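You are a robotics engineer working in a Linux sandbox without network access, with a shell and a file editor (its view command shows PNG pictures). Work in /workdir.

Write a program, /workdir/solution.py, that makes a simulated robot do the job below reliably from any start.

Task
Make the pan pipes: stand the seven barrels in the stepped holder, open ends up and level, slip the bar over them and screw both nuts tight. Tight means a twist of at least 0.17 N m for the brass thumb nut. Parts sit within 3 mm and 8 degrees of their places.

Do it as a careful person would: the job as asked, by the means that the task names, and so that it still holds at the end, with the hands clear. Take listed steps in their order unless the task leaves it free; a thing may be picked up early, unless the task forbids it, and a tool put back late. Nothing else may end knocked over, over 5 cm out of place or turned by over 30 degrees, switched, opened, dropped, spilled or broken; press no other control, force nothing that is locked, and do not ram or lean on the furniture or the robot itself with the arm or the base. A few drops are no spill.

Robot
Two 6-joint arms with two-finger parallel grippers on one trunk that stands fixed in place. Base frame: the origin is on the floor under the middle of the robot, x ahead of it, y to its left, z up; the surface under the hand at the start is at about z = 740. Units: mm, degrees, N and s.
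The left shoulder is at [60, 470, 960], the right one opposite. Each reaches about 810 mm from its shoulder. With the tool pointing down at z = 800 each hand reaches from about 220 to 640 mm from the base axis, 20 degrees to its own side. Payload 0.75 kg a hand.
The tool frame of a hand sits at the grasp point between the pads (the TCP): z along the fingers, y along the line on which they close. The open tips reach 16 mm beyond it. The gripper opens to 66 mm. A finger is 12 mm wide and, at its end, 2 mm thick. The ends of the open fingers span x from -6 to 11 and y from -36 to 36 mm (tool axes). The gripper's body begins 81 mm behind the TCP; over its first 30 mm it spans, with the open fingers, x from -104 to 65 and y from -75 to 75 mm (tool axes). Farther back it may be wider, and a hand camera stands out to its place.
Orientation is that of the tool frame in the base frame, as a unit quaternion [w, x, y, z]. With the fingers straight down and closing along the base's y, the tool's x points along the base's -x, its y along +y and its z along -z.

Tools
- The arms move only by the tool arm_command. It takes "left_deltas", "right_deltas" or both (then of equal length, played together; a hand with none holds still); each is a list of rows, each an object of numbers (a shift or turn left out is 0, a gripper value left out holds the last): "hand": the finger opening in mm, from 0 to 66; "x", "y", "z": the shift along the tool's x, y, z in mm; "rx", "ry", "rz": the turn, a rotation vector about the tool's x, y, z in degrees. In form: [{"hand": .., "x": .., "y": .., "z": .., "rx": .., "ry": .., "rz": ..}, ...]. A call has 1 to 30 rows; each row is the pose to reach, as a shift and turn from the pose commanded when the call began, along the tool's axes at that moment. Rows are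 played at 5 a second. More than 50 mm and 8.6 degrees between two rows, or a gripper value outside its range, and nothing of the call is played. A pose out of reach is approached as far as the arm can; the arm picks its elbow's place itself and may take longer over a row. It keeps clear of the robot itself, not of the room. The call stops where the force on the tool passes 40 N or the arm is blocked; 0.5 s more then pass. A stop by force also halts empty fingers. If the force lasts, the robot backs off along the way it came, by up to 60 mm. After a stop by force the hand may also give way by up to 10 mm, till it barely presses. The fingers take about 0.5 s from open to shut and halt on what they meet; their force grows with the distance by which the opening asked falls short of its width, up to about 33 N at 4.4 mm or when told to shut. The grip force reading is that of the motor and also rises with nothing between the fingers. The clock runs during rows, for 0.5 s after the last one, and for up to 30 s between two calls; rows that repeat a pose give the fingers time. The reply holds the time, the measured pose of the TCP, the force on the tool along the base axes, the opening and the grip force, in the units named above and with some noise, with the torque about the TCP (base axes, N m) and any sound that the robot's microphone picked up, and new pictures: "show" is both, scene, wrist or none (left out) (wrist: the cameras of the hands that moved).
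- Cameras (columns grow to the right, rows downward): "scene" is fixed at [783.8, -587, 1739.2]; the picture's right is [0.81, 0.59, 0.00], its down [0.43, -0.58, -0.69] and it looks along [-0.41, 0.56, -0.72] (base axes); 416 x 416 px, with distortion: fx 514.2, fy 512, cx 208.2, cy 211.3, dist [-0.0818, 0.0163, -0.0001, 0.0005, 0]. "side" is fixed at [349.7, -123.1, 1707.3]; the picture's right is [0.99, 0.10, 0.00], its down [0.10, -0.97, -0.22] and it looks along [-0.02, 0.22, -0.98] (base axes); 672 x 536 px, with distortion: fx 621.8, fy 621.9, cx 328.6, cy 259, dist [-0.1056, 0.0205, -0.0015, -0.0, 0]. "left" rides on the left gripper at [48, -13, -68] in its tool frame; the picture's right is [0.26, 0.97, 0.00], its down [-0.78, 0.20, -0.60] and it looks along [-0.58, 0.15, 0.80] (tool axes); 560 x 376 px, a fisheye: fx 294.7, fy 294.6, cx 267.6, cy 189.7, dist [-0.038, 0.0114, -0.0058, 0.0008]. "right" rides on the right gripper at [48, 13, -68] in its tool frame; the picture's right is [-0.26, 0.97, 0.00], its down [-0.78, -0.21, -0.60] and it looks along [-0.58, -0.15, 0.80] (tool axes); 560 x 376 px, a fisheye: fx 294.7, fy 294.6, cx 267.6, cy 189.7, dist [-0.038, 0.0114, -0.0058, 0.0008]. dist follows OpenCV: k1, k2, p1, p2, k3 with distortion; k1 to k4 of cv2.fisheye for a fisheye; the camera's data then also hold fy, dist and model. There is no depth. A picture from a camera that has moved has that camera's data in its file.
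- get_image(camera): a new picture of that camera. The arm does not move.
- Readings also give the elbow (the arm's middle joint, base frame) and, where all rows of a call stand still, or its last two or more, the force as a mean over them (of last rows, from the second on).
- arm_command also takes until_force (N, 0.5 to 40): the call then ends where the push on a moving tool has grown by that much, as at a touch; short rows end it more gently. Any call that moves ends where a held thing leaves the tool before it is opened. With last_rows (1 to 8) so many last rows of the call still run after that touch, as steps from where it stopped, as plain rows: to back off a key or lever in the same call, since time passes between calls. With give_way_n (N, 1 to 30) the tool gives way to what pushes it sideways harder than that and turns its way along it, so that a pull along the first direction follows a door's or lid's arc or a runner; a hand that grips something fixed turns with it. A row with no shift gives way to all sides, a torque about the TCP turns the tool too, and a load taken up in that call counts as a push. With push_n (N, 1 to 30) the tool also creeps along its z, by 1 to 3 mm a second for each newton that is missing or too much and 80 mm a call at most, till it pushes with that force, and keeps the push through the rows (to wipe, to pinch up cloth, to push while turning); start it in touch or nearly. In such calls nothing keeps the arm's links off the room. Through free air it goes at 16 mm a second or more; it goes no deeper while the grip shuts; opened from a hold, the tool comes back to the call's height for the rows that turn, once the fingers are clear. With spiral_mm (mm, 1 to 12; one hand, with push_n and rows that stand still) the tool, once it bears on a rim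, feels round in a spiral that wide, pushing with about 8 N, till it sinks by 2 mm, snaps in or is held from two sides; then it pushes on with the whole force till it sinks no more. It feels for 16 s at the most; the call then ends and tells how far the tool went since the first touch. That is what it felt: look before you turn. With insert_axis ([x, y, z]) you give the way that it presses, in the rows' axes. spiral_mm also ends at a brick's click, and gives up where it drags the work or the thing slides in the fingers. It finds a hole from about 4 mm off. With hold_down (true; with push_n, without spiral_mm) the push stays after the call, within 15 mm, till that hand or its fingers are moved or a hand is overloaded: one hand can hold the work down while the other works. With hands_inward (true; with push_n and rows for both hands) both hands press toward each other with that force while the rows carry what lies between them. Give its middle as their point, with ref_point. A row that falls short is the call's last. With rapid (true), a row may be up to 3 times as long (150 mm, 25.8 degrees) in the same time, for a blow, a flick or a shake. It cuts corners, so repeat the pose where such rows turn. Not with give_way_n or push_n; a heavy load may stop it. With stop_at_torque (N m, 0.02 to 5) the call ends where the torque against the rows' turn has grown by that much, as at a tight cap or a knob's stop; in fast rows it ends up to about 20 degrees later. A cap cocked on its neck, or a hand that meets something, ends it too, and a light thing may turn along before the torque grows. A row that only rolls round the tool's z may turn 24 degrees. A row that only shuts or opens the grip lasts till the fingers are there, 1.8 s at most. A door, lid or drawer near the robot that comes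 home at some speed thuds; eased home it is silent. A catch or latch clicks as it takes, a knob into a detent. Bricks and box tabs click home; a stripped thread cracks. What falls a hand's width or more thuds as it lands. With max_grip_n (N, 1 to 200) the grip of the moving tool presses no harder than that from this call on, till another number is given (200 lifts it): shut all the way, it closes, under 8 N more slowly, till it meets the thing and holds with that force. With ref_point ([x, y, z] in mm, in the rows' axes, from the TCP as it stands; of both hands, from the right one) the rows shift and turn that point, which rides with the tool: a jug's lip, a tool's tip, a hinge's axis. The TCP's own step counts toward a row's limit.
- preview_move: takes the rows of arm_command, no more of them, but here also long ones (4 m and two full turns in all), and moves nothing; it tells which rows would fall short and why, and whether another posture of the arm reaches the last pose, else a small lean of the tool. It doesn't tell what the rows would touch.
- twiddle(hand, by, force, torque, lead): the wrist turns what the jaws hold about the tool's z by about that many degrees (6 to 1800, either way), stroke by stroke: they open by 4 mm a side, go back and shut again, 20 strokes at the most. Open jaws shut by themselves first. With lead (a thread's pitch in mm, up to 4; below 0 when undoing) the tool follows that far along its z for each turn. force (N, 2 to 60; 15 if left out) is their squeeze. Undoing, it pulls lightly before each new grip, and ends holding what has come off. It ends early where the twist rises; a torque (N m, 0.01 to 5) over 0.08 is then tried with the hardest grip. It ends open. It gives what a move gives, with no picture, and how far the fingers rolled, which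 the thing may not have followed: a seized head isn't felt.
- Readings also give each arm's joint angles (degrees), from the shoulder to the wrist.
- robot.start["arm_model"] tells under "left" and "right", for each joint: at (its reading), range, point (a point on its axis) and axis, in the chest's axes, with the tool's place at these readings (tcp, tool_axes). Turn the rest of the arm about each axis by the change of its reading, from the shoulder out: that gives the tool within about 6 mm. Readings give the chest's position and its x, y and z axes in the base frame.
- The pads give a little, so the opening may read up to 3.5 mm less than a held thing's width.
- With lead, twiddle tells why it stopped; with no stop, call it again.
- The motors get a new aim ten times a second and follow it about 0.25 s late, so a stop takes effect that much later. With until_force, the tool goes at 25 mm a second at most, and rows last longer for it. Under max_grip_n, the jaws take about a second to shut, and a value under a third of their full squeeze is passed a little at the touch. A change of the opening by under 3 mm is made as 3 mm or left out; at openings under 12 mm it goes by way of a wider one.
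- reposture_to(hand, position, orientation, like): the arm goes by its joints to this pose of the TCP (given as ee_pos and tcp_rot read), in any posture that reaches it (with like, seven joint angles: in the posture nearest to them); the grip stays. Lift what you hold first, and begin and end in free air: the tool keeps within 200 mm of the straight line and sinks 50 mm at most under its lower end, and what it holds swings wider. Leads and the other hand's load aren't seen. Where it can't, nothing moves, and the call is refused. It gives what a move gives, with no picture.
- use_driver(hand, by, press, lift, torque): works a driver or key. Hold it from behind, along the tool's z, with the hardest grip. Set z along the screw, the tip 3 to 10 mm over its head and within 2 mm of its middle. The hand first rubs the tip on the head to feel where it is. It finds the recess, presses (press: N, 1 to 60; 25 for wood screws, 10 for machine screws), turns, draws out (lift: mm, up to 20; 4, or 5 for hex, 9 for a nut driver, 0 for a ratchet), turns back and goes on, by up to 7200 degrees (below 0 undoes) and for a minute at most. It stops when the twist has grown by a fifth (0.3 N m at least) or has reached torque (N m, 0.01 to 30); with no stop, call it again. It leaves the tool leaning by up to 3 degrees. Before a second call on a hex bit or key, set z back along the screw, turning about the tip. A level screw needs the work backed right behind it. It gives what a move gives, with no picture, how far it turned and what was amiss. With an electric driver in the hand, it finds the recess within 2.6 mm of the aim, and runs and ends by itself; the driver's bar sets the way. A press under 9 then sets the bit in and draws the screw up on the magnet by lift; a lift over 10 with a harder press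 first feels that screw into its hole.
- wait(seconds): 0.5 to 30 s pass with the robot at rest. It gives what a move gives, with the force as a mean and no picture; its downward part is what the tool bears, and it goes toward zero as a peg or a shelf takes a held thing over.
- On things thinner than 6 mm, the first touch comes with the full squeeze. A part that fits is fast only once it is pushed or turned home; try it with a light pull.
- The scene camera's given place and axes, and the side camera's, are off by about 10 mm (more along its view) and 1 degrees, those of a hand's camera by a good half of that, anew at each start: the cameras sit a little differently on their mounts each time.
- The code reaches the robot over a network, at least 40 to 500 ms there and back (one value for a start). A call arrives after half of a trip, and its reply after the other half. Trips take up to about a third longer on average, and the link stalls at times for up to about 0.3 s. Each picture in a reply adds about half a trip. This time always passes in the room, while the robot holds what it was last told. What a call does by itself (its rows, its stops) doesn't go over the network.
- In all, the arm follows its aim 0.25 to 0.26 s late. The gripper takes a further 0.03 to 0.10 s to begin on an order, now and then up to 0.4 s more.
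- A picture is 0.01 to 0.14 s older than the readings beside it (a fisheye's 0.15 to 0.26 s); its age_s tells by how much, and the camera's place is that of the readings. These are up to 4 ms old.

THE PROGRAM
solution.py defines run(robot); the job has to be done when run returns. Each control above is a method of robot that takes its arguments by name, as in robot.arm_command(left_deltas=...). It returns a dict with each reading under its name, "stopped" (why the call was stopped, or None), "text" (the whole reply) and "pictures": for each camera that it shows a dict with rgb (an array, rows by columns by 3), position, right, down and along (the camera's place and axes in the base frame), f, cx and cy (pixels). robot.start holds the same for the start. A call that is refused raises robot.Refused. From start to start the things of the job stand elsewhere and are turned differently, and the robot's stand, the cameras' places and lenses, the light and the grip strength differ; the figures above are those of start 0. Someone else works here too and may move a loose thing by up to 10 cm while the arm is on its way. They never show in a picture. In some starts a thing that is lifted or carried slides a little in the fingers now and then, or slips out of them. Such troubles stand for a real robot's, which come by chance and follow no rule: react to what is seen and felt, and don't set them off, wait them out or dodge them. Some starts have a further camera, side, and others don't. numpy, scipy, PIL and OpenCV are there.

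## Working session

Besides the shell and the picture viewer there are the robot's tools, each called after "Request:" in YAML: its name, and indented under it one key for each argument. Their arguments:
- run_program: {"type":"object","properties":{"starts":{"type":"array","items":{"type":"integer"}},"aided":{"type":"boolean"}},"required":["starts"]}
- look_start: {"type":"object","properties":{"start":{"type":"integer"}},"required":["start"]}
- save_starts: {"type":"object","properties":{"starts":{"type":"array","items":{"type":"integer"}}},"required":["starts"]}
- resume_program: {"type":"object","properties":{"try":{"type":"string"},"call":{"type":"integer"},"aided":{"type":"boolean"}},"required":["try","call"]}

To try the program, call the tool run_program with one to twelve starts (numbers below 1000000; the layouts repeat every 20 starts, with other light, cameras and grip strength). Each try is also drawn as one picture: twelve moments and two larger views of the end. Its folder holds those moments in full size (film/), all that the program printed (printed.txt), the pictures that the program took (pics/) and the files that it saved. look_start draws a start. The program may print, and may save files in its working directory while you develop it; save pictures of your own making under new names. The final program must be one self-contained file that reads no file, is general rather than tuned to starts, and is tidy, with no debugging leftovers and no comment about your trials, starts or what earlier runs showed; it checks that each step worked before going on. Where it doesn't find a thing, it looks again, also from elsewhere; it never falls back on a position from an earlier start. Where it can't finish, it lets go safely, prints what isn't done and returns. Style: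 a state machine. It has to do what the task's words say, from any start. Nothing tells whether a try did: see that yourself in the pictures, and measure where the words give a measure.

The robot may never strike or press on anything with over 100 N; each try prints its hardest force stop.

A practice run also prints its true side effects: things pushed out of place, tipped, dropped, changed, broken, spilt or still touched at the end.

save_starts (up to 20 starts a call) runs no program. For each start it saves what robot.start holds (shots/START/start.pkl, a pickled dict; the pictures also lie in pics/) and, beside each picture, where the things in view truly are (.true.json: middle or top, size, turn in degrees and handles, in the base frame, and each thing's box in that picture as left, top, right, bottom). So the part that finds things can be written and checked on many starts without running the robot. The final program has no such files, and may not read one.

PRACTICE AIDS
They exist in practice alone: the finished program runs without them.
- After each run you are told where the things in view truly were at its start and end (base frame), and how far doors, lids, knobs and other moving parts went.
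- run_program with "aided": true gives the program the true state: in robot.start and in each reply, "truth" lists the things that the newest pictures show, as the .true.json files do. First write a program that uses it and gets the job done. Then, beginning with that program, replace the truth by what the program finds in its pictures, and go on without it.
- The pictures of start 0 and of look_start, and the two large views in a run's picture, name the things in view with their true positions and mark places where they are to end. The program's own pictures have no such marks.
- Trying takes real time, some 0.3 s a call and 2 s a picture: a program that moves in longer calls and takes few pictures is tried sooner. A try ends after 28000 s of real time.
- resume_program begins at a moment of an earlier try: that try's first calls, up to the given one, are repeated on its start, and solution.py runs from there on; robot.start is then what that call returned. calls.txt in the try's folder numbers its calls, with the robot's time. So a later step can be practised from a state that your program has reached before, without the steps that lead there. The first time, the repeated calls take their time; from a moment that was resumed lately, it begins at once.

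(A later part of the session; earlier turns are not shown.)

Request:
run_program:
  starts: [3,5]

```text
start 3: the program ran to its end; ended at 428 s after 217 calls; force stops 0; side effects: none; picture: runs/023_start3/film.png
truly, at the start (base frame, mm): red felt pen barrel middle [408.0, 205.0, 806.0], turned -90.0 degrees; orange felt pen barrel middle [348.0, -145.0, 800.0], turned -90.0 degrees; yellow felt pen barrel middle [408.0, -115.0, 794.0], turned -90.0 degrees; green felt pen barrel middle [408.0, 265.0, 792.0], turned -90.0 degrees; blue felt pen barrel middle [288.0, 175.0, 788.0], turned -90.0 degrees; purple felt pen barrel middle [348.0, 235.0, 784.0], turned -90.0 degrees; pink felt pen barrel middle [408.0, -175.0, 780.0], turned -90.0 degrees; slotted brown bar middle [298.0, 25.0, 763.0], turned -90.0 degrees; brass thumb nut middle [300.0, 236.0, 758.0], turned -54.0 degrees; brass thumb nut middle [285.0, -249.0, 747.0], turned 85.0 degrees; stepped pipe holder middle [393.0, 45.0, 806.0], turned -90.0 degrees; pan pipes kit board middle [348.0, 45.0, 758.0], turned -90.0 degrees
truly, at the end (base frame, mm): red felt pen barrel middle [408.0, 205.0, 806.0], turned -90.0 degrees; orange felt pen barrel middle [348.0, -145.0, 800.0], turned -90.0 degrees; yellow felt pen barrel middle [408.0, -115.0, 794.0], turned -90.0 degrees; green felt pen barrel middle [408.0, 265.0, 792.0], turned -90.0 degrees; blue felt pen barrel middle [288.0, 175.0, 788.0], turned -90.0 degrees; purple felt pen barrel middle [348.0, 235.0, 784.0], turned -90.0 degrees; pink felt pen barrel middle [408.0, -175.0, 780.0], turned -90.0 degrees; slotted brown bar middle [298.0, 25.0, 763.0], turned -90.0 degrees; brass thumb nut middle [300.0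, 236.0, 758.0], turned -54.0 degrees; brass thumb nut middle [285.0, -249.0, 747.0], turned 85.0 degrees; stepped pipe holder middle [393.0, 45.0, 806.0], turned -90.0 degrees; pan pipes kit board middle [348.0, 45.0, 758.0], turned -90.0 degrees
 49. 48. 89.] (-0.6 1.2 77) (4.7 -0.8 66) (5.1 1.0 58) (1.8 -0.9 47) (1.1 -1.2 38) (1.7 -0.1 30) (1.2 -0.0 21) (0.3 -0.0 12) (-0.7 -0.4 6) (0.5 0.1 4) (-0.2 0.1 2) (-0.0 0.2 -2) (0.4 0.2 -3) (0.4 0.6 -4) (-1.8 0.3 -13)
left orange [ 31.  24.  90.  32.  55. 105.] (2.6 -0.2 89) (4.3 0.9 81) (1.1 -0.2 68) (2.4 0.1 58) (2.7 -0.0 48) (3.9 0.1 41) (2.9 0.1 35) (1.4 -0.4 26) (0.3 -0.5 17) (0.4 -1.4 10) (-0.2 -1.8 5) (0.2 -1.4 2) (1.2 0.2 1) (-0.6 -0.7 1) (-0.0 -0.3 1) (0.2 -0.1 1) (0.5 0.1 1) (0.2 -0.0 1) (0.2 -0.0 1) (0.0 -0.1 1) (-0.2 -0.0 1) (-0.2 0.1 1) (-0.1 0.5 1) (0.0 0.6 1) (0.1 0.6 2)
left green [ 44.  38.  63.  -0.  78. 134.] (2.4 0.4 71) (3.8 -0.3 64) (3.5 -0.4 55) (3.3 -0.4 47) (2.0 -0.5 37) (0.7 -0.3 27) (0.8 -0.2 20) (0.3 -0.2 12) (-0.8 -0.0 6) (-1.0 0.1 3) (0.2 -0.0 1) (1.2 -0.0 -1) (0.1 -0.2 -3) (0.2 -0.2 -10)
left orange [ 44.  35.  71. -17.  84. 123.] (0.8 0.7 88) (4.1 0.6 80) (3.8 0.5 70) (5.8 0.2 63) (4.1 -0.1 56) (2.9 -0.2 47) (1.5 0.3 38) (0.4 0.4 27) (1.7 0.3 20) (1.3 0.1 13) (0.5 0.2 8) (0.5 0.1 5) (0.2 0.1 4) (0.4 0.1 4) (0.7 -0.1 3) (1.3 -0.2 1) (0.1 -0.1 -1) (0.0 -0.4 -5) (1.3 -0.7 -11)
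left green [ 45.  41.  58.   8.  73. 133.] (1.3 -2.2 70) (4.2 1.7 63) (1.9 -0.3 53) (1.2 -0.3 44) (2.4 -0.1 36) (0.0 0.3 25) (0.4 0.2 17) (-0.0 0.2 10) (1.7 0.3 8) (0.1 0.3 6) (0.4 0.3 4) (0.3 0.2 3) (-0.2 0.2 0) (-1.0 0.4 -3) (-0.2 0.3 -10)
left left nut [  37.   19.   94.  -10.   63. -109.] (-0.8 1.2 43) (3.8 0.8 35) (-0.0 1.0 25) (-0.2 0.3 15) (0.4 0.2 9) (0.6 0.2 6) (1.5 -0.9 5) (1.5 -0.9 6) (-0.0 0.7 6) (0.1 -0.6 6) (0.4 0.3 7) (0.5 0.3 7) (0.4 -0.0 7) (0.1 -0.3 7) (-0.0 -0.4 7) (-0.1 -0.4 7) (-0.1 -0.4 7) (-0.1 -0.4 7) (-0.1 -0.4 7) (-0.1 0.1 7) (0.1 0.7 7) (0.3 -0.1 8) (0.2 -0.1 8) (0.3 -0.1 8) (0.2 -0.2 8)
right yellow [ 56.  46.  52.   7.  63. 159.] (0.8 0.4 74) (1.7 0.1 68) (4.4 -0.2 60) (3.2 -0.2 49) (2.4 -0.2 38) (1.4 -0.3 29) (1.1 0.0 20) (0.5 -0.2 11) (-0.3 -0.4 6) (-1.0 -0.0 1) (-0.7 -0.3 -2) (0.4 -0.3 -3) (-0.7 -0.6 -11)
right orange [ 56.  43.  60.  13.  48. -26.] (1.2 1.8 94) (4.1 3.3 84) (4.4 2.0 75) (4.5 -1.0 67) (3.2 0.4 56) (2.0 0.5 46) (3.8 -0.0 42) (2.5 0.3 34) (2.3 0.5 27) (-0.6 0.9 16) (-0.6 1.0 8) (-0.4 1.4 5) (-0.9 -1.4 2) (1.0 0.0 2) (0.7 0.2 2) (0.1 -0.2 -1) (-0.4 0.3 -4) (-0.1 -0.1 -10)
right right nut [56. 45. 57. -8. 48. 14.] (1.0 -0.8 41) (1.7 -1.0 29) (2.2 -0.8 21) (0.3 -1.1 11) (0.4 -1.0 8) (-0.5 -1.2 3) (-0.1 -1.2 0) (0.3 -1.1 -2) (-0.4 -1.4 -6) (-0.6 -1.6 -13)
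play [3.2 9.  6.  2.  2.5 2.8] [3.1 8.2 4.9 1.6 2.2 2.9]

start 5: the program ran to its end; ended at 392 s after 199 calls; force stops 0; side effects: none; picture: runs/023_start5/film.png
truly, at the start (base frame, mm): red felt pen barrel middle [408.0, 205.0, 806.0], turned -90.0 degrees; orange felt pen barrel middle [348.0, -145.0, 800.0], turned -90.0 degrees; yellow felt pen barrel middle [408.0, -115.0, 794.0], turned -90.0 degrees; green felt pen barrel middle [408.0, 265.0, 792.0], turned -90.0 degrees; blue felt pen barrel middle [288.0, 175.0, 788.0], turned -90.0 degrees; purple felt pen barrel middle [348.0, 235.0, 784.0], turned -90.0 degrees; pink felt pen barrel middle [408.0, -175.0, 780.0], turned -90.0 degrees; slotted brown bar middle [298.0, 25.0, 763.0], turned -90.0 degrees; brass thumb nut middle [291.0, 245.0, 758.0], turned -12.0 degrees; brass thumb nut middle [308.0, -203.0, 758.0], turned 36.0 degrees; stepped pipe holder middle [393.0, 45.0, 806.0], turned -90.0 degrees; pan pipes kit board middle [348.0, 45.0, 758.0], turned -90.0 degrees
truly, at the end (base frame, mm): red felt pen barrel middle [408.0, 205.0, 806.0], turned -90.0 degrees; orange felt pen barrel middle [348.0, -145.0, 800.0], turned -90.0 degrees; yellow felt pen barrel middle [408.0, -115.0, 794.0], turned -90.0 degrees; green felt pen barrel middle [408.0, 265.0, 792.0], turned -90.0 degrees; blue felt pen barrel middle [288.0, 175.0, 788.0], turned -90.0 degrees; purple felt pen barrel middle [348.0, 235.0, 784.0], turned -90.0 degrees; pink felt pen barrel middle [408.0, -175.0, 780.0], turned -90.0 degrees; slotted brown bar middle [298.0, 25.0, 763.0], turned -90.0 degrees; brass thumb nut middle [291.0, 245.0, 758.0], turned -12.0 degrees; brass thumb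 nut middle [308.0, -203.0, 758.0], turned 36.0 degrees; stepped pipe holder middle [393.0, 45.0, 806.0], turned -90.0 degrees; pan pipes kit board middle [348.0, 45.0, 758.0], turned -90.0 degrees
-2) (-1.1 -0.1 -5) (0.3 -0.2 -12)
left red [  42.   39.   63.   -4.   68. -152.] (0.1 -2.3 104) (4.9 -1.7 97) (5.4 -0.4 89) (3.7 -0.0 78) (3.3 0.2 68) (4.2 -0.0 60) (3.0 0.0 50) (1.8 0.1 40) (0.9 0.1 30) (0.7 -0.2 22) (0.8 -0.2 14) (0.5 0.1 9) (-0.2 0.2 5) (-0.6 0.4 1) (-0.8 0.4 -2) (0.6 0.5 -4) (-0.8 0.8 -11)
left green [ 52.  39.  61.   0.  79. 141.] (1.2 -1.0 71) (3.5 -1.0 61) (2.8 -0.8 52) (2.5 0.2 43) (2.7 0.5 36) (1.5 0.5 28) (-0.1 0.8 21) (0.7 0.5 13) (-0.0 0.4 7) (-0.6 0.2 4) (0.6 0.2 3) (1.1 0.5 1) (0.6 0.5 -0) (0.9 0.1 -1) (0.8 0.2 -2) (-0.4 0.1 -6) (0.0 0.3 -13)
left green [ 45.  41.  59.   7.  72. 134.] (0.7 0.0 76) (3.9 0.8 67) (3.4 0.7 60) (1.7 1.5 50) (2.7 1.5 41) (1.2 1.2 31) (0.2 -0.4 20) (-0.6 -0.2 11) (-0.3 -0.1 6) (0.1 0.0 4) (-0.1 -0.2 1) (-0.9 -0.2 -2) (0.1 -0.1 -4) (-0.5 -0.2 -11)
left left nut [37. 30. 80. -0. 71. 36.] (-1.2 0.6 36) (2.3 0.2 26) (-1.3 -0.4 15) (0.4 -0.6 9) (1.0 -0.4 7) (2.6 -0.6 5) (-0.9 -0.5 1) (0.7 -0.3 1) (1.0 -0.3 -1) (0.2 -0.3 -2) (0.8 -0.3 -4) (-1.0 0.1 -12)
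left green [ 40.  31.  76.   0.  72. 130.] (0.5 -1.5 76) (3.9 0.2 67) (3.6 0.5 58) (3.7 0.5 51) (2.3 0.5 43) (1.6 0.5 34) (2.0 -1.1 26) (0.3 -0.9 17) (-0.3 0.3 8) (-0.1 0.8 3) (0.4 0.7 2) (0.1 0.6 -1) (0.1 0.5 -3) (2.3 0.2 -8) (0.1 -0.5 -15)
left yellow [ 38.  19.  96.  31.  51. -70.] (-0.6 0.8 76) (1.7 -0.6 63) (4.4 0.4 56) (1.6 0.3 46) (0.8 0.2 35) (1.2 0.7 27) (0.6 0.3 17) (0.1 0.2 10) (0.8 0.4 7) (1.3 0.5 6) (-0.3 0.1 6) (0.3 0.3 7) (0.3 0.6 7) (-0.1 0.3 7) (-0.0 0.4 7) (-0.0 0.4 7) (0.0 0.5 7) (0.1 0.5 7) (-0.1 0.5 7) (0.1 0.6 7) (0.3 0.7 7) (0.3 0.7 8) (0.2 0.7 8) (-0.2 0.3 8) (-0.3 0.2 8)
left purple [ 43.  35.  68.  -0.  75. 133.] (1.5 -0.9 57) (2.2 -0.4 47) (1.3 0.1 37) (1.5 -0.1 29) (1.2 0.4 20) (0.3 0.0 12) (-0.4 0.2 7) (0.3 0.1 4) (0.6 0.2 2) (-0.1 0.0 -0) (0.7 0.0 -1) (1.0 0.4 -2) (0.3 0.2 -4) (-0.5 -0.1 -11)
right right nut [  58.   44.   55.   -7.   72. -136.] (0.8 2.1 36) (1.6 1.7 28) (0.4 -0.3 19) (-0.5 -0.5 8) (-0.3 -0.5 5) (-0.2 -0.5 2) (-1.0 -0.4 -2) (-0.3 -0.3 -6) (1.2 -0.4 -10)
right yellow [ 45.  49.  53.  28.  44. 135.] (0.1 -0.3 72) (2.1 0.2 60) (3.6 0.1 53) (3.8 -0.4 48) (1.9 -0.5 37) (0.3 -0.2 25) (0.2 0.2 16) (1.3 -0.2 11) (-0.0 -0.3 6) (-1.0 -0.3 1) (-0.9 -0.3 -3) (0.0 0.0 -5) (0.1 -0.2 -10)
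right pink [ 51.  48.  55.  23.  42. 143.] (1.4 0.4 53) (2.1 0.2 43) (1.8 0.6 34) (1.3 1.1 28) (0.1 1.5 18) (-0.9 1.4 9) (-1.0 2.3 2) (-0.6 2.1 -1) (-1.1 2.3 -7) (-0.2 1.4 -16)
play [ 3.8 10.3  5.8  2.1  2.3  3.5] [3.5 9.  5.  1.7 2.  3.4]
```

```bash
cd /workdir; ls; wc -l src/*.py exp/*.py; cat mk.sh; cat src/geo.py src/kin.py src/arm.py
```

```text
dump.py
exp
mk.sh
old
pics
runs
shots
solution.py
src
start0
tmp
up.py
v
   163 src/arm.py
   114 src/blob.py
   128 src/geo.py
   396 src/job.py
    46 src/kin.py
    97 src/kit.py
   255 src/plan.py
   201 src/track.py
   148 src/world.py
    15 exp/a1.py
    25 exp/a2.py
    19 exp/a3.py
     5 exp/a4.py
    12 exp/a5.py
    16 exp/a6.py
    16 exp/ba0.py
    24 exp/ba1.py
    18 exp/balib.py
    35 exp/base.py
    42 exp/bf.py
    46 exp/bf2.py
    98 exp/dev.py
    19 exp/e1.py
    28 exp/e2.py
    18 exp/e3.py
    27 exp/e4.py
    20 exp/e5.py
    20 exp/e6.py
    12 exp/e7.py
    19 exp/f1.py
    22 exp/f2.py
    26 exp/f4.py
    34 exp/g0.py
    10 exp/k0.py
    15 exp/k1.py
    20 exp/lib.py
    66 exp/model.py
    11 exp/replay.py
    24 exp/setup.py
    51 exp/t1.py
    28 exp/t2.py
    51 exp/t3.py
    42 exp/t4.py
    32 exp/t5.py
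    23 exp/t6.py
     8 exp/tb.py
  2545 total
#!/bin/bash
# mk.sh final | mk.sh [extra files] (dev build)
cd /workdir; S="src/geo.py src/kin.py src/track.py src/kit.py src/world.py src/blob.py src/arm.py src/plan.py src/job.py"
if [ "$1" = final ]; then cat $S > solution.py; else cat $S exp/dev.py "$@" > solution.py; fi
python3 -c "exec(open('solution.py').read())"
import collections
import itertools
import math

import cv2
import numpy as np
from scipy.spatial.transform import Rotation

DEG = math.pi / 180
UP = np.array([0, 0, 1.0])


# ---------------------------------------------------------------- geometry

def unit(v):
    v = np.asarray(v, float)
    return v / np.maximum(np.linalg.norm(v, axis=-1, keepdims=True), 1e-12)


def rot(vector):
    return Rotation.from_rotvec(vector).as_matrix()


def rotvec(matrix):
    return Rotation.from_matrix(matrix).as_rotvec()


def frame(turn=None, place=(0, 0, 0)):
    pose = np.eye(4)
    pose[:3, 3] = place
    if turn is not None:
        pose[:3, :3] = turn
    return pose


def shifted(x=0.0, y=0.0, z=0.0):
    return frame(None, (x, y, z))


def yawed(angle, place=(0, 0, 0)):
    return frame(rot([0, 0, angle]), place)


def squared_up(axes, place):
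    u, _, vt = np.linalg.svd(np.array(axes, float).T)
    return frame(u @ vt, place)


def inv(pose):
    return frame(pose[:3, :3].T, -pose[:3, :3].T @ pose[:3, 3])


def apply(pose, points):
    return np.asarray(points, float) @ pose[:3, :3].T + pose[:3, 3]


def twist(step):
    return frame(rot(step[3:]), step[:3])


def adjoint(pose):
    turn = pose[:3, :3]
    return np.block([[turn, np.cross(pose[:3, 3], turn.T).T], [0 * turn, turn]])


def difference(a, b):
    """Shift and turn that lead from pose a to pose b, in the axes that both are given in."""
    return np.r_[b[:3, 3] - a[:3, 3], rotvec(b[:3, :3] @ a[:3, :3].T)]


def line(a, b, pace, turn=3 * DEG):
    """Evenly spaced poses from a (left out) to b."""
    way = difference(a, b)
    count = max(1, math.ceil(np.linalg.norm(way[:3]) / pace), math.ceil(np.linalg.norm(way[3:]) / turn))
    return [frame(rot(way[3:] * k / count) @ a[:3, :3], a[:3, 3] + way[:3] * k / count) for k in range(1, count + 1)]


def angle_between(a, b):
    return math.acos(np.clip(unit(a) @ unit(b), -1, 1))


def tilt_of(pose):
    return math.acos(np.clip(pose[2, 2], -1, 1))


class View:
    """One picture with its lens."""

    def __init__(self, picture):
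        self.rgb = np.asarray(picture['rgb'], np.float32)
        self.focus = np.array([picture['f'], picture.get('fy', picture['f'])])
        self.centre = np.array([picture['cx'], picture['cy']])
        self.k = np.array(picture.get('dist', [0] * 5), float)
        self.fisheye = picture.get('model') == 'fisheye'
        self.given = squared_up([picture['right'], picture['down'], picture['along']], picture['position'])

    def bend(self, s):
        return 1 + s * (self.k[0] + s * (self.k[1] + s * (self.k[2] + s * self.k[3])))

    def project(self, p):
        if self.fisheye:
            r = np.maximum(np.hypot(p[..., 0], p[..., 1]), 1e-9)
            angle = np.arctan2(r, p[..., 2])
            return p[..., :2] * (angle * self.bend(angle ** 2) / r)[..., None] * self.focus + self.centre
        k, x, y = self.k, p[..., 0] / p[..., 2], p[..., 1] / p[..., 2]
        s = x * x + y * y
        g = 1 + s * (k[0] + s * (k[1] + s * k[4]))
        bent = [x * g + 2 * k[2] * x * y + k[3] * (s + 2 * x * x), y * g + k[2] * (s + 2 * y * y) + 2 * k[3] * x * y]
        return np.stack(bent, -1) * self.focus + self.centre

    def rays(self, pixels):
        q = (np.asarray(pixels, float) - self.centre) / self.focus
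        if self.fisheye:
            angle = r = np.maximum(np.linalg.norm(q, axis=-1), 1e-9)
            for _ in range(6):
                angle = r / self.bend(angle ** 2)
            return np.concatenate([q * (np.sin(angle) / r)[..., None], np.cos(angle)[..., None]], -1)
        p = np.concatenate([q, np.ones(q.shape[:-1] + (1,))], -1)
        for _ in range(6):
            p[..., :2] += q - (self.project(p) - self.centre) / self.focus
        return unit(p)

    def sees(self, p):
        pixels, size = self.project(p), np.array(self.rgb.shape[1::-1])
        inside = (pixels > 5).all(-1) & (pixels < size - 6).all(-1)
        return inside & (p[..., 2] > 5) & (unit(p)[..., 2] > (.56 if self.fisheye else .7))


class Chain:
    """Kinematics of one arm in the base frame."""

    def __init__(self, model, chest):
        self.used = [i for i, axis in enumerate(model['axis']) if np.linalg.norm(axis) > .5]
        self.zero = np.radians(model['at'])[self.used]
        self.limits = np.radians(model['range'])[self.used]
        self.axes = unit(np.array(model['axis'])[self.used])
        self.points = np.array(model['point'])[self.used] + chest
        self.tool = squared_up(model['tool_axes'], np.array(model['tcp']) + chest)
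        self.shoulder, self.wrist = self.points[1], apply(inv(self.tool), self.points[4])
        upper = self.points[2] - self.shoulder
        self.upper, self.fore = np.linalg.norm(upper), np.linalg.norm(self.points[4] - self.points[2])
        self.crook = math.atan2(upper @ np.cross(self.axes[1], UP), upper[2]) - self.zero[1]

    def forward(self, q):
        """The tool's pose and its Jacobian."""
        turn, place, axes, points = np.eye(3), np.zeros(3), [], []
        for step, axis, point in zip(rot(self.axes * (q - self.zero)[:, None]), self.axes, self.points):
            axes.append(turn @ axis)
            points.append(turn @ point + place)
            turn = turn @ step
            place = points[-1] - turn @ point
        pose = frame(turn, place) @ self.tool
        return pose, np.vstack([np.cross(axes, pose[:3, 3] - points).T, np.transpose(axes)])

    def backward(self, goals):
        """Joint angles for many tool poses, elbow up. The arm is straight for those that are too far."""
        way = goals[:, :3, :3] @ self.wrist + goals[:, :3, 3] - self.shoulder
        a, b, c = self.upper, self.fore, np.linalg.norm(way, axis=1)
        swing = np.arctan2(way[:, 1], way[:, 0])
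        lift = np.arccos(way[:, 2] / c) - np.arccos(np.clip((a * a + c * c - b * b) / (2 * a * c), -1, 1))
        bend = np.arccos(np.clip((c * c - a * a - b * b) / (2 * a * b), -1, 1))
        m = Rotation.from_euler('ZY', np.c_[swing, lift + bend]).inv().as_matrix() @ goals[:, :3, :3]
        sign = np.sign(self.axes[0, 2])
        return np.c_[sign * swing, lift - self.crook, bend + self.crook, sign * np.arctan2(m[:, 1, 2], m[:, 0, 2]),
                     np.arccos(np.clip(m[:, 2, 2], -1, 1)), sign * np.arctan2(m[:, 2, 1], -m[:, 2, 0])]

    def solve(self, goal):
        q = self.backward(goal[None])[0]
        for _ in range(2):
            pose, jacobian = self.forward(q)
            q = q + np.clip(np.linalg.lstsq(jacobian, difference(pose, goal), rcond=None)[0], -.02, .02)
        return q


# ---------------------------------------------------------------- one arm

RANDOM = np.random.default_rng(0)


class Trouble(Exception):
    """A step did not work out."""


class Stopped(Trouble):
    """The robot ended a move early."""


class Friction:
    """Many guesses at each joint's dead band: it stands still while its lag behind its aim is within sag +- play."""

    GUESSES = 400
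    NOISE = np.array([.05, .1, .15, .08, .12, .1]) * DEG

    def __init__(self):
        self.play = np.array([.28, .75, .45, .15, .2, .3]) * DEG * RANDOM.lognormal(0, .15, (self.GUESSES, 6))
        self.forget()

    def forget(self):
        self.sag = RANDOM.normal(0, 6 * self.NOISE, self.play.shape)

    def motion(self, lag, count=GUESSES):
        """How far the joints move, by each guess, when they are given this lag."""
        return lag - np.clip(lag, (self.sag - self.play)[:count], (self.sag + self.play)[:count])

    def learn(self, lag, motion, drift):
        self.sag += RANDOM.normal(0, drift * self.NOISE, self.sag.shape)
        self.play *= RANDOM.lognormal(0, .01, self.play.shape)
        odds = (1 + ((self.motion(lag) - motion) / self.NOISE) ** 2 / 4) ** -2.5
        picks = np.stack([RANDOM.choice(self.GUESSES, self.GUESSES, p=p) for p in (odds / odds.sum(0)).T], 1)
        self.sag, self.play = np.take_along_axis(self.sag, picks, 0), np.take_along_axis(self.play, picks, 0)


class Arm:
    """Moves the true tool frame through poses in the board's frame, making up for joint offsets and friction."""

    def __init__(self, robot, world, side):
        self.robot, self.world, self.side = robot, world, side
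        self.chain = Chain(robot.start['arm_model'][side], np.array(robot.start['chest position']))
        self.low, self.high = (self.chain.limits + [8 * DEG, -8 * DEG]).T
        self.low[2:5] = self.chain.crook + 21 * DEG, -120 * DEG, 20 * DEG
        self.high[2:4] = 145 * DEG, 120 * DEG
        self.friction = Friction()
        self.read(robot.start)
        self.lose_aim()
        self.q_seen = self.q
        self.bias = world.add(np.zeros(6), np.array([1.5, 1.5, 2, 3, 3, 3]) * DEG)
        self.slack = world.add(np.eye(4), spread(0, 0))
        self.mount = world.add(inv(self.aim) @ self.view.given, spread((5, 5, 10), .5))

    def read(self, reply):
        w, x, y, z = reply[self.side + '_tcp_rot']
        told = frame(Rotation.from_quat([x, y, z, w]).as_matrix(), reply[self.side + '_ee_pos'])
        q = np.radians(reply[self.side + '_joint angles'])[self.chain.used]
        pose, jacobian = self.chain.forward(q)
        weighted = jacobian.T / spread(.1, .04) ** 2
        self.q = q + np.linalg.solve(weighted @ jacobian + np.eye(6) / (.04 * DEG) ** 2, weighted @ difference(pose, told))
        self.width = reply[self.side + '_grip_width']
        if self.side in reply['pictures']:
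            self.view = View(reply['pictures'][self.side])

    def lose_aim(self):
        self.friction.forget()
        self.aim = self.chain.forward(self.q)[0]

    def tool(self, q=None):
        pose = self.chain.forward((self.q if q is None else q) + self.bias.pose)[0]
        return inv(self.world.site.pose) @ pose @ self.slack.pose

    def camera(self):
        return self.tool() @ self.mount.pose

    def joints(self, pose):
        """Joint readings at which the tool truly has this pose."""
        return self.chain.solve(self.world.site.pose @ pose @ inv(self.slack.pose)) - self.bias.pose

    def postures(self, poses):
        """The same, roughly, for many poses."""
        return self.chain.backward(self.world.site.pose @ poses) - self.bias.pose

    def room(self, q):
        """Degrees left to the nearest end of a joint's comfortable range."""
        return np.minimum(q - self.low, self.high - q).min(-1) / DEG

    def allows(self, q):
        return self.room(q) > -7

    def strain(self, poses, give=0):
        """How awkward each of many poses is; inf where it is out of reach."""
        room = self.room(self.postures(poses))
        return np.where(room > -give, np.maximum(1 - room / 15, 0) ** 2, np.inf)

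    def command(self, poses, hand=None, look=False, **options):
        """Pass through these commanded poses, in as many calls as that takes."""
        steps = [step for a, b in zip([self.aim] + poses, poses) for step in line(a, b, 48, 8.4 * DEG)]
        while steps:
            start, rows, step = inv(self.aim), [], np.zeros(6)
            while steps and len(rows) < 30 and np.linalg.norm(step[3:]) < 169 * DEG:
                self.aim = steps.pop(0)
                step = difference(np.eye(4), start @ self.aim)
                rows.append(dict(zip(('x', 'y', 'z', 'rx', 'ry', 'rz'), np.r_[step[:3], step[3:] / DEG].tolist())))
                if hand is not None:
                    rows[-1]['hand'] = float(hand)
            reply = self.robot.arm_command(**{self.side + '_deltas': rows}, **options,
                                           show='wrist' if look and not steps else 'none')
            self.read(reply)
            if reply['stopped'] or 'out of reach' in reply['text']:
                self.lose_aim()
                raise Stopped(reply['stopped'] or f'the {self.side} arm fell short')

    def play(self, path, hold=0, **options):
        """Follow joint readings. Each aim leads by the friction that the joint has to overcome."""
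        sag, play = self.friction.sag.mean(0), self.friction.play.mean(0)
        heading, aims, start = np.clip((self.chain.solve(self.aim) - self.q - sag) / play, -1, 1), [], self.q
        for last, q in zip([start] + path, path):
            heading = np.clip(heading + (q - last) / (.12 * DEG), -1, 1)
            aims.append(q + sag + play * heading)
        self.command([self.chain.forward(aim)[0] for aim in aims + aims[-1:] * hold], **options)
        self.friction.learn(aims[-1] - self.q, 0, 2.5)

    def follow(self, poses, **options):
        path = [self.joints(pose) for pose in poses]
        if not self.allows(np.array(path)).all():
            raise Trouble(f'the {self.side} arm does not reach')
        self.play(path, **options)

    def slide(self, pose, pace=8.0, **options):
        """Go straight to a pose, by so many mm a row."""
        self.follow(line(self.tool(), pose, pace), **options)

    def sweep(self, goal):
        """The joints' shortest way to these readings, easing in and out."""
        way = difference(self.tool(), self.tool(goal))
        count = 2 + math.ceil(max(np.linalg.norm(way[:3]) / 20, np.linalg.norm(way[3:]) / (4.5 * DEG),
                                  abs(goal - self.q).sum() / (9 * DEG)))
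        return [self.q + (goal - self.q) * (1 - math.cos(k * math.pi / count)) / 2 for k in range(1, count + 1)]

    def still(self, rows=1, **options):
        self.command([self.aim] * rows, **options)

    def ease(self, point, shift, pace=1.5, hold=0, **options):
        """Shift a point that rides with the tool, slowly and with the commanded orientation untouched.

        That is the steadiest way to move. Of many trial commands, the one is sent that does best against friction.
        """
        site, start = self.world.site.pose, self.q
        pose, jacobian = self.chain.forward(start + self.bias.pose)
        effect = jacobian[:3] + np.cross(jacobian[3:].T, apply(site, point) - pose[:3, 3]).T
        steer, lag = np.linalg.inv(self.chain.forward(start)[1])[:, :3], self.chain.solve(self.aim) - start
        best = wanted = site[:3, :3] @ shift
        for size in (6, 3, 1.5, .7, .3):
            trials = best + np.vstack([np.zeros(3), RANDOM.normal(0, size, (300, 3))])
            misses = self.friction.motion(lag + (trials @ steer.T)[:, None], 40) @ effect.T - wanted
            best = trials[((misses ** 2 @ (1, 1, .15)).mean(1) + .003 * ((trials - wanted) ** 2).sum(1)).argmin()]
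        self.expected = site[:3, :3].T @ (self.friction.motion(lag + steer @ best) @ effect.T).mean(0)
        poses = line(self.aim, shifted(*best) @ self.aim, pace)
        self.command(poses + poses[-1:] * hold, **options)
        self.friction.learn(self.chain.solve(self.aim) - start, self.q - start, .4)
```

```bash
cd /workdir; cat src/job.py
```

```text
# ---------------------------------------------------------------- moving about and looking

class Crew:
    """Both arms. One works while the other waits beside its shoulder."""

    def __init__(self, robot):
        self.robot, self.world = robot, World()
        self.arms = [Arm(robot, self.world, side) for side in ('left', 'right')]
        self.arm, self.name = None, None
        self.confirmed, self.refuted = set(), set()

    @property
    def part(self):
        return self.world.parts[self.name]

    @property
    def piece(self):
        return PIECES[self.name]

    def holding(self):
        return self.name is not None and self.part.arm is not None

    def scenery(self):
        return [(part.pose, part.solids) for name, part in self.world.parts.items()
                if part.known and not part.arm and name != self.name]

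    def raised(self, tool):
        """This pose, lifted till the hand and its load clear everything."""
        lowest = apply(tool, hand_outline(self.arm.width)[0])[:, 2].min()
        if self.holding():
            lowest = min(lowest, self.piece.bottom(tool @ self.part.pose))
        return shifted(z=max(SAFE_Z - lowest, 0)) @ tool

    def rise(self):
        arm, tool = self.arm, self.arm.tool()
        if self.raised(tool)[2, 3] > tool[2, 3] + 4:
            path = list(itertools.takewhile(arm.allows, map(arm.joints, line(tool, self.raised(tool), 14))))
            if path:
                arm.play(path)

    def swing(self, tool, **options):
        self.rise()
        arm, path = self.arm, []
        for q in arm.sweep(arm.joints(tool)):
            higher = arm.joints(self.raised(arm.tool(q)))
            path.append(higher if arm.allows(higher) else q)
        arm.play(path, **options)

    def park(self):
        if self.arm:
            self.swing(inv(self.world.site.pose) @ hand_pose(self.arm.chain.shoulder + (300, 0, 100), 0))
        self.arm = None

    def travel(self, arm, tool, hand=None):
        """Go over everything to a pose and look from there."""
        if arm is not self.arm:
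            self.park()
            self.arm = arm
        above = self.raised(tool)
        if above[2, 3] < tool[2, 3] + 1:
            self.swing(above, hand=hand, hold=2, look=True)
        else:
            self.swing(above, hand=hand)
            arm.slide(tool, 12, hold=2, look=True)

    def observe(self, rounds=3):
        """Learn from the working hand's newest picture."""
        known = ['fingers'] + [name for name, part in self.world.parts.items() if part.known]
        self.confirmed, self.refuted = self.world.observe(self.arm, self.arm.view, known, rounds)

    def go_and_see(self, target, avoid=(), arms=None, floor=SAFE_Z, hand=50):
        """Take a picture of a point. Returns the direction of the view, or None if no hand can show it."""
        arm, tool = viewpoint(Terrain(self.world), arms or self.arms, target, self.scenery(), avoid, floor)
        if arm:
            self.travel(arm, tool, hand)
            return unit(target - arm.camera()[:3, 3])

    def sight(self):
        names, parts, _ = self.world.scene(self.arm)
        others = [part for name, part in zip(names, parts) if name != self.name]
        return Sight(self.arm.view, self.arm.camera(), others, self.piece)

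    def recheck(self, moves, pivot):
        """Fit the part at work to its colour in the newest picture. Returns its best pose, the gain, and the match."""
        pose = self.world.pose_of(self.name)
        patch = self.sight().patch(apply(pose, self.piece.middle))
        before = patch.score(pose)[0]
        pose = climb(lambda trial: patch.score(trial)[0], pose, pivot, moves, 4)[1]
        evidence, cover = patch.score(pose)
        return pose, (evidence - before) / (cover + 1e-6), evidence / (cover + 1e-6)

    def lose(self, why):
        self.world.put(self.part, self.world.pose_of(self.name), spread(0, 0))
        self.part.known = False
        raise Trouble(why)

    def check_grip(self):
        if self.arm.width < self.piece.width - 5:
            self.lose('it slipped out')

    def check_load(self):
        """Learn from the newest picture with a part in the hand, where it may have slid."""
        arm, part, before = self.arm, self.part, self.part.pose
        self.check_grip()
        self.observe()
        axes = arm.tool()[:3, :3].T
        moves = np.array([[*axes[0], 0, 0, 0], [*axes[2], 0, 0, 0], [0, 0, 0, *axes[1] / self.piece.radius]])
        pose, gain, match = self.recheck(moves, apply(inv(part.pose), PAD))
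        if gain > .06 and match > .4:
            self.world.put(part, inv(arm.tool()) @ pose, spread((1.5, .2, 1.5), (.5, 3, .5)), arm, shifted(*PAD))
            self.observe(4)
        if np.linalg.norm(apply(part.pose @ inv(before), PAD) - PAD) > 4 or angle_between(part.pose[:3, 2], before[:3, 2]) > 6 * DEG:
            raise Trouble('it slid in the fingers')

    def check_place(self, seated=False):
        """Learn from the newest picture, which has to show the part at work where it is thought to rest."""
        self.observe()
        moves = np.diag([1, 1, 1, 0, 0, 1 / self.piece.radius])[[2] if seated else [0, 1, 5]]
        pose, gain, match = self.recheck(moves, self.piece.middle)
        if self.name not in self.confirmed and match < .45:
            self.lose('it is not where it should be')
        if self.name not in self.confirmed or (gain > .06 and match > .45):
            self.world.put(self.part, pose, spread(1, 1))

    def examine(self, spot):
        """Look at a spot from three sides and work out how the part at work rests there. False if it is not there."""
        directions, sights, eyes, points = [], [], [self.arm.camera()[:3, 3]], [spot]
        for _ in range(3):
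            directions.append(self.go_and_see(spot, directions))
            if directions[-1] is None:
                return False
            self.observe()
            sights.append(self.sight())
            eye = sights[-1].camera[:3, 3]
            near = [point for point in sights[-1].spots() if angle_between(point - eye, spot - eye) < .2]
            if near:
                eyes.append(eye)
                points.append(min(near, key=lambda point: angle_between(point - eye, spot - eye)))
                spot = meeting_point(eyes, points)
        berths = [self.seat()] + [home[0] for home in self.piece.homes]
        pose, match = resting_pose(sights, spot, Terrain(self.world), berths)
        if match > .45:
            self.world.put(self.part, pose, spread(1, 1))
        return self.part.known

    def seat(self, name=None):
        return self.world.pose_of('holder') @ PIECES[name or self.name].seat


# ---------------------------------------------------------------- the job

TIGHT = .17
OFFSETS = [(0, 0, 0), (0, 0, 0)] + [(1.5 * math.cos(a), 1.5 * math.sin(a), 0) for a in np.radians([0, 180, 90, 270])]


class Job(Crew):
    """The state machine: each state is a method that returns the next one."""

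    def __init__(self, robot):
        super().__init__(robot)
        self.troubles, self.tight, self.inspections = collections.Counter(), set(), 0
        self.picks, self.berth, self.way = collections.Counter(), None, None

    def run(self):
        state = self.survey
        while state:
            try:
                state = state()
            except (Trouble, self.robot.Refused) as trouble:
                print(f'{self.name or "the kit"}: {trouble}')
                self.troubles[self.name] += 1
                if state == self.give_up:
                    break
                state = self.recover if self.troubles[self.name] < 8 else self.give_up
        left = [name for name in PIECES if not self.done(name)]
        print('Not done: ' + ', '.join(left) if left else 'The pan pipes are made.')

    def in_place(self, name):
        part, seat = self.world.parts[name], self.seat(name)
        way = part.pose[:3, 3] - seat[:3, 3]
        sunk = -8 if name in NUTS else -2.5
        return (part.known and not part.arm and np.hypot(*way[:2]) < 3 and sunk < way[2] < 2.5
                and tilt_of(part.pose) < 8 * DEG)

    def done(self, name):
        return self.in_place(name) and (name not in NUTS or name in self.tight)

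    def survey(self):
        """Find the board, and learn how each arm and its camera truly stand."""
        world, shifts, turns = self.world, np.arange(-12, 12.1, 1.5), np.arange(-8, 8.1) * DEG
        for arm in self.arms:
            self.arm = arm
            world.snap(arm, arm.view, ['fingers'], grid(shifts, shifts, np.arange(-21, 22, 3), [0], [0], [0]))
            world.observe(arm, arm.view, ['fingers'], 4)
            self.park()
        guesses = board_guesses(View(self.robot.get_image(camera='scene')['pictures']['scene']))
        if not guesses:
            raise Trouble('the board is not in sight')
        guesses.sort(key=lambda pose: -pose[0, 0])
        world.put(world.site, guesses[0], spread((30, 30, 8), (.2, .2, 3)))
        for arm in reversed(self.arms):
            toward = 70 * unit(apply(inv(world.site.pose), arm.chain.shoulder) * (0, 1, 0)) + 20 * UP
            sights = [self.go_and_see(toward, arms=[arm], floor=230, hand=30)]
            world.snap(arm, arm.view, ['board', 'holder', 'bar'], grid([0], [0], [0], turns, turns, turns[::2]))
            self.observe(6)
            for hand in (10, 40):
                sights.append(self.go_and_see(1.5 * toward, sights, [arm], SAFE_Z + 20, hand))
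                self.observe(4)
            if not {'board', 'holder'} <= self.confirmed:
                raise Trouble('the board is not where it seemed')
        return self.choose

    def choose(self):
        for self.name in PIECES:
            if not self.part.known:
                return self.search
            if not self.in_place(self.name):
                return self.pick
            if not self.done(self.name):
                return self.screw
        self.name = None
        return self.inspect

    def search(self):
        """Look over the table for the part, beginning where it was last."""
        last = apply(self.part.pose, self.piece.middle)
        ground = grid(range(-400, 401, 40), range(-560, 561, 40), [0]) + 20 * (self.troubles[self.name] % 2)
        ground[:, 2] = Terrain(self.world).under(ground) + 5
        places = apply(self.world.site.pose, ground)
        near = np.min([np.linalg.norm(places - arm.chain.shoulder, axis=1) for arm in self.arms], 0) < 760
        ground = ground[near & (places[:, 0] > 220)]
        unseen, tried = ground[np.argsort(np.linalg.norm(ground - last, axis=1))], []
        while len(unseen):
            target, unseen = unseen[0], unseen[1:]
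            if self.go_and_see(target, floor=SAFE_Z + 30, hand=66) is None:
                continue
            self.observe()
            sight = self.sight()
            unseen = unseen[~sight.shows(unseen)]
            for spot in sorted(sight.spots(), key=lambda spot: np.linalg.norm(spot - last)):
                if np.linalg.norm(ground - spot, axis=1).min() < 50 and all(np.linalg.norm(spot - t) > 25 for t in tried):
                    tried.append(spot)
                    if self.examine(spot):
                        return self.choose
        raise Trouble('it is nowhere to be seen')

    def pick(self):
        world, part, piece = self.world, self.part, self.piece
        self.picks[self.name] += 1
        if self.picks[self.name] > 12:
            return self.give_up
        start = along_axis(part.pose[:3, 2], part.pose[:3, 3]) if piece.symmetric and tilt_of(part.pose) > .1 else part.pose
        arm, grip, _, _ = route(Terrain(world, self.name), self.arms, piece, self.seat(), start)
        grip = inv(part.pose) @ start @ grip
        above = apply(part.pose, piece.corners)[:, 2].max() + 15 - apply(part.pose @ grip, PAD)[2]
        self.travel(arm, shifted(z=above) @ part.pose @ grip, piece.opening)
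        self.check_place()
        arm.slide(shifted(z=12) @ part.pose @ grip, 4)
        for up in (5, 0):
            arm.ease((part.pose @ grip)[:3, 3] + up * UP - arm.tool()[:3, 3], 2)
        arm.still(3, hand=0)
        if abs(arm.width + 1 - piece.width) > 3:
            self.lose('the fingers missed it')
        world.put(part, piece.pinched(inv(arm.tool()) @ part.pose), spread((.4, .15, .4), (.3, 1, .3)), arm, shifted(*PAD))
        self.tight.discard(self.name)
        arm.slide(shifted(z=25) @ arm.tool(), 4)
        return self.carry

    def target(self):
        return self.seat() if self.berth.final else self.berth.pose

    def over_target(self, up):
        """The tool pose that holds the part this high over the place where it is to end."""
        drop = self.way[2, 3] if self.berth.lead_in else 0
        return shifted(z=up - drop) @ self.target() @ self.way @ inv(self.part.pose)

    def carry(self, onward=True):
        self.check_grip()
        _, _, self.berth, self.way = route(Terrain(self.world, give=1.5), self.arms, self.piece, self.seat(),
                                           self.part.pose, self.arm, onward)
        self.travel(self.arm, self.over_target(self.berth.lead_in + 25))
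        self.check_load()
        return self.insert if self.berth.lead_in else self.lay

    def lay(self):
        arm = self.arm
        arm.slide(self.over_target(7), 3)
        for up in (3, -.5):
            arm.ease(self.over_target(up)[:3, 3] - arm.tool()[:3, 3])
        self.let_go(self.target())
        self.part.known = False
        return self.choose

    def insert(self):
        """Line the part up and lower it by stages; the soft arm stays behind where it catches."""
        arm, lead_in, drop = self.arm, self.berth.lead_in, self.way[2, 3]

        def gap():
            return self.world.pose_of(self.name)[:3, 3] - self.target()[:3, 3]

        arm.slide(self.over_target(lead_in + 12), 2, hold=1, look=True)
        self.check_load()
        for up in (7, 2):
            arm.ease(OFFSETS[self.troubles[self.name] % len(OFFSETS)] + (lead_in + up) * UP - gap())
        way = gap()[2] - (drop or -2)
        stages = max(1, round(way / 9))
        for stage in range(1, stages + 1):
            arm.ease(-way / stages * UP, hold=stage == stages, look=stage == stages)
            if gap()[2] > drop + way * (1 - stage / stages) + 3.5:
                raise Trouble('it caught on the rim')
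        self.check_load()
        if np.hypot(*gap()[:2]) > 3 or gap()[2] > drop + 3.5:
            raise Trouble('it did not go in')
        self.let_go(self.target())
        self.check_place(seated=True)
        return self.choose

    def let_go(self, pose):
        self.arm.still(3, hand=self.piece.parted)
        self.world.put(self.part, pose, spread((.4, .4, 1), .5))
        self.arm.slide(shifted(z=35) @ self.arm.tool(), 4, hold=1, look=True)

    def screw(self):
        """Run the nut down stroke by stroke till the twist rises, then turn it on till the pads slip."""
        piece, y = self.piece, NUTS[self.name]

        def place(up):
            return apply(self.world.pose_of('holder'), (0, y, POST_TOP + BAR_THICK + up))

        arm, tilt, azimuths = longest_stroke(Terrain(self.world, self.name), self.arms, piece, place(0))
        height = np.clip(self.part.pose[2, 3] - place(0)[2], 0, 6)
        self.travel(arm, turning_pose(place(height + 24), azimuths[0], tilt), piece.parted)
        turned, firm = 0, False
        while turned < 9 * 2 * math.pi:
            self.world.put(self.part, frame(None, place(height)), spread((.2, .2, 1), .2))
            self.check_place(seated=True)
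            seated = self.part.pose[2, 3] - place(0)[2] < 2
            arm.slide(turning_pose(place(height + 6), azimuths[0], tilt), 4)
            arm.ease(turning_pose(place(height), azimuths[0], tilt)[:3, 3] - arm.tool()[:3, 3], 2)
            arm.still(3, hand=0)
            if abs(arm.width + 1 - piece.width) > 3:
                self.lose('the fingers missed it')
            last = firm and seated
            stroke = azimuths[1:19] if last else azimuths[1:]
            start = arm.tool()
            try:
                arm.follow([turning_pose(place(height), azimuth, tilt) for azimuth in stroke[::-2][::-1]], learn=False,
                           **{} if last else {'stop_at_torque': TIGHT})
                firm = False
            except Stopped as stop:
                firm = 'torque' in str(stop)
                if not firm:
                    raise
            angle = (math.atan2(start[1, 1], start[0, 1]) - math.atan2(*arm.tool()[1::-1, 1]) + .1) % (2 * math.pi) - .1
            turned, height = turned + max(angle, .5), max(height - angle / (2 * math.pi), 0)
            arm.still(3, hand=piece.parted)
            arm.slide(shifted(z=24) @ arm.tool(), 5)
            if last:
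                self.tight.add(self.name)
                return self.choose
            back = [azimuth for azimuth in azimuths[::2][::-1] if azimuth > azimuths[0] - angle] or [azimuths[0]]
            arm.follow([turning_pose(place(height + 24), azimuth, tilt) for azimuth in back], hold=2, look=True)
        self.lose('it does not tighten')

    def inspect(self):
        """Look the finished pipes over from two sides."""
        directions, seen = [], set()
        for _ in range(2):
            directions.append(self.go_and_see(apply(self.world.pose_of('holder'), (0, 0, STUD_TOP)), directions, floor=SAFE_Z + 30))
            self.observe()
            seen |= self.confirmed
        self.inspections += 1
        for name in set(PIECES) - seen:
            self.world.parts[name].known = False
        return self.leave if seen >= set(PIECES) or self.inspections > 1 else self.choose

    def recover(self):
        if self.name is None:
            return self.survey
        if self.holding():
            return self.carry
        if self.arm:
            self.arm.still(2, hand=max(self.arm.width, self.piece.parted))
        return self.choose

    def give_up(self):
        if self.holding():
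            self.carry(onward=False)()
        return self.leave

    def leave(self):
        self.park()


def run(robot):
    Job(robot).run()
```

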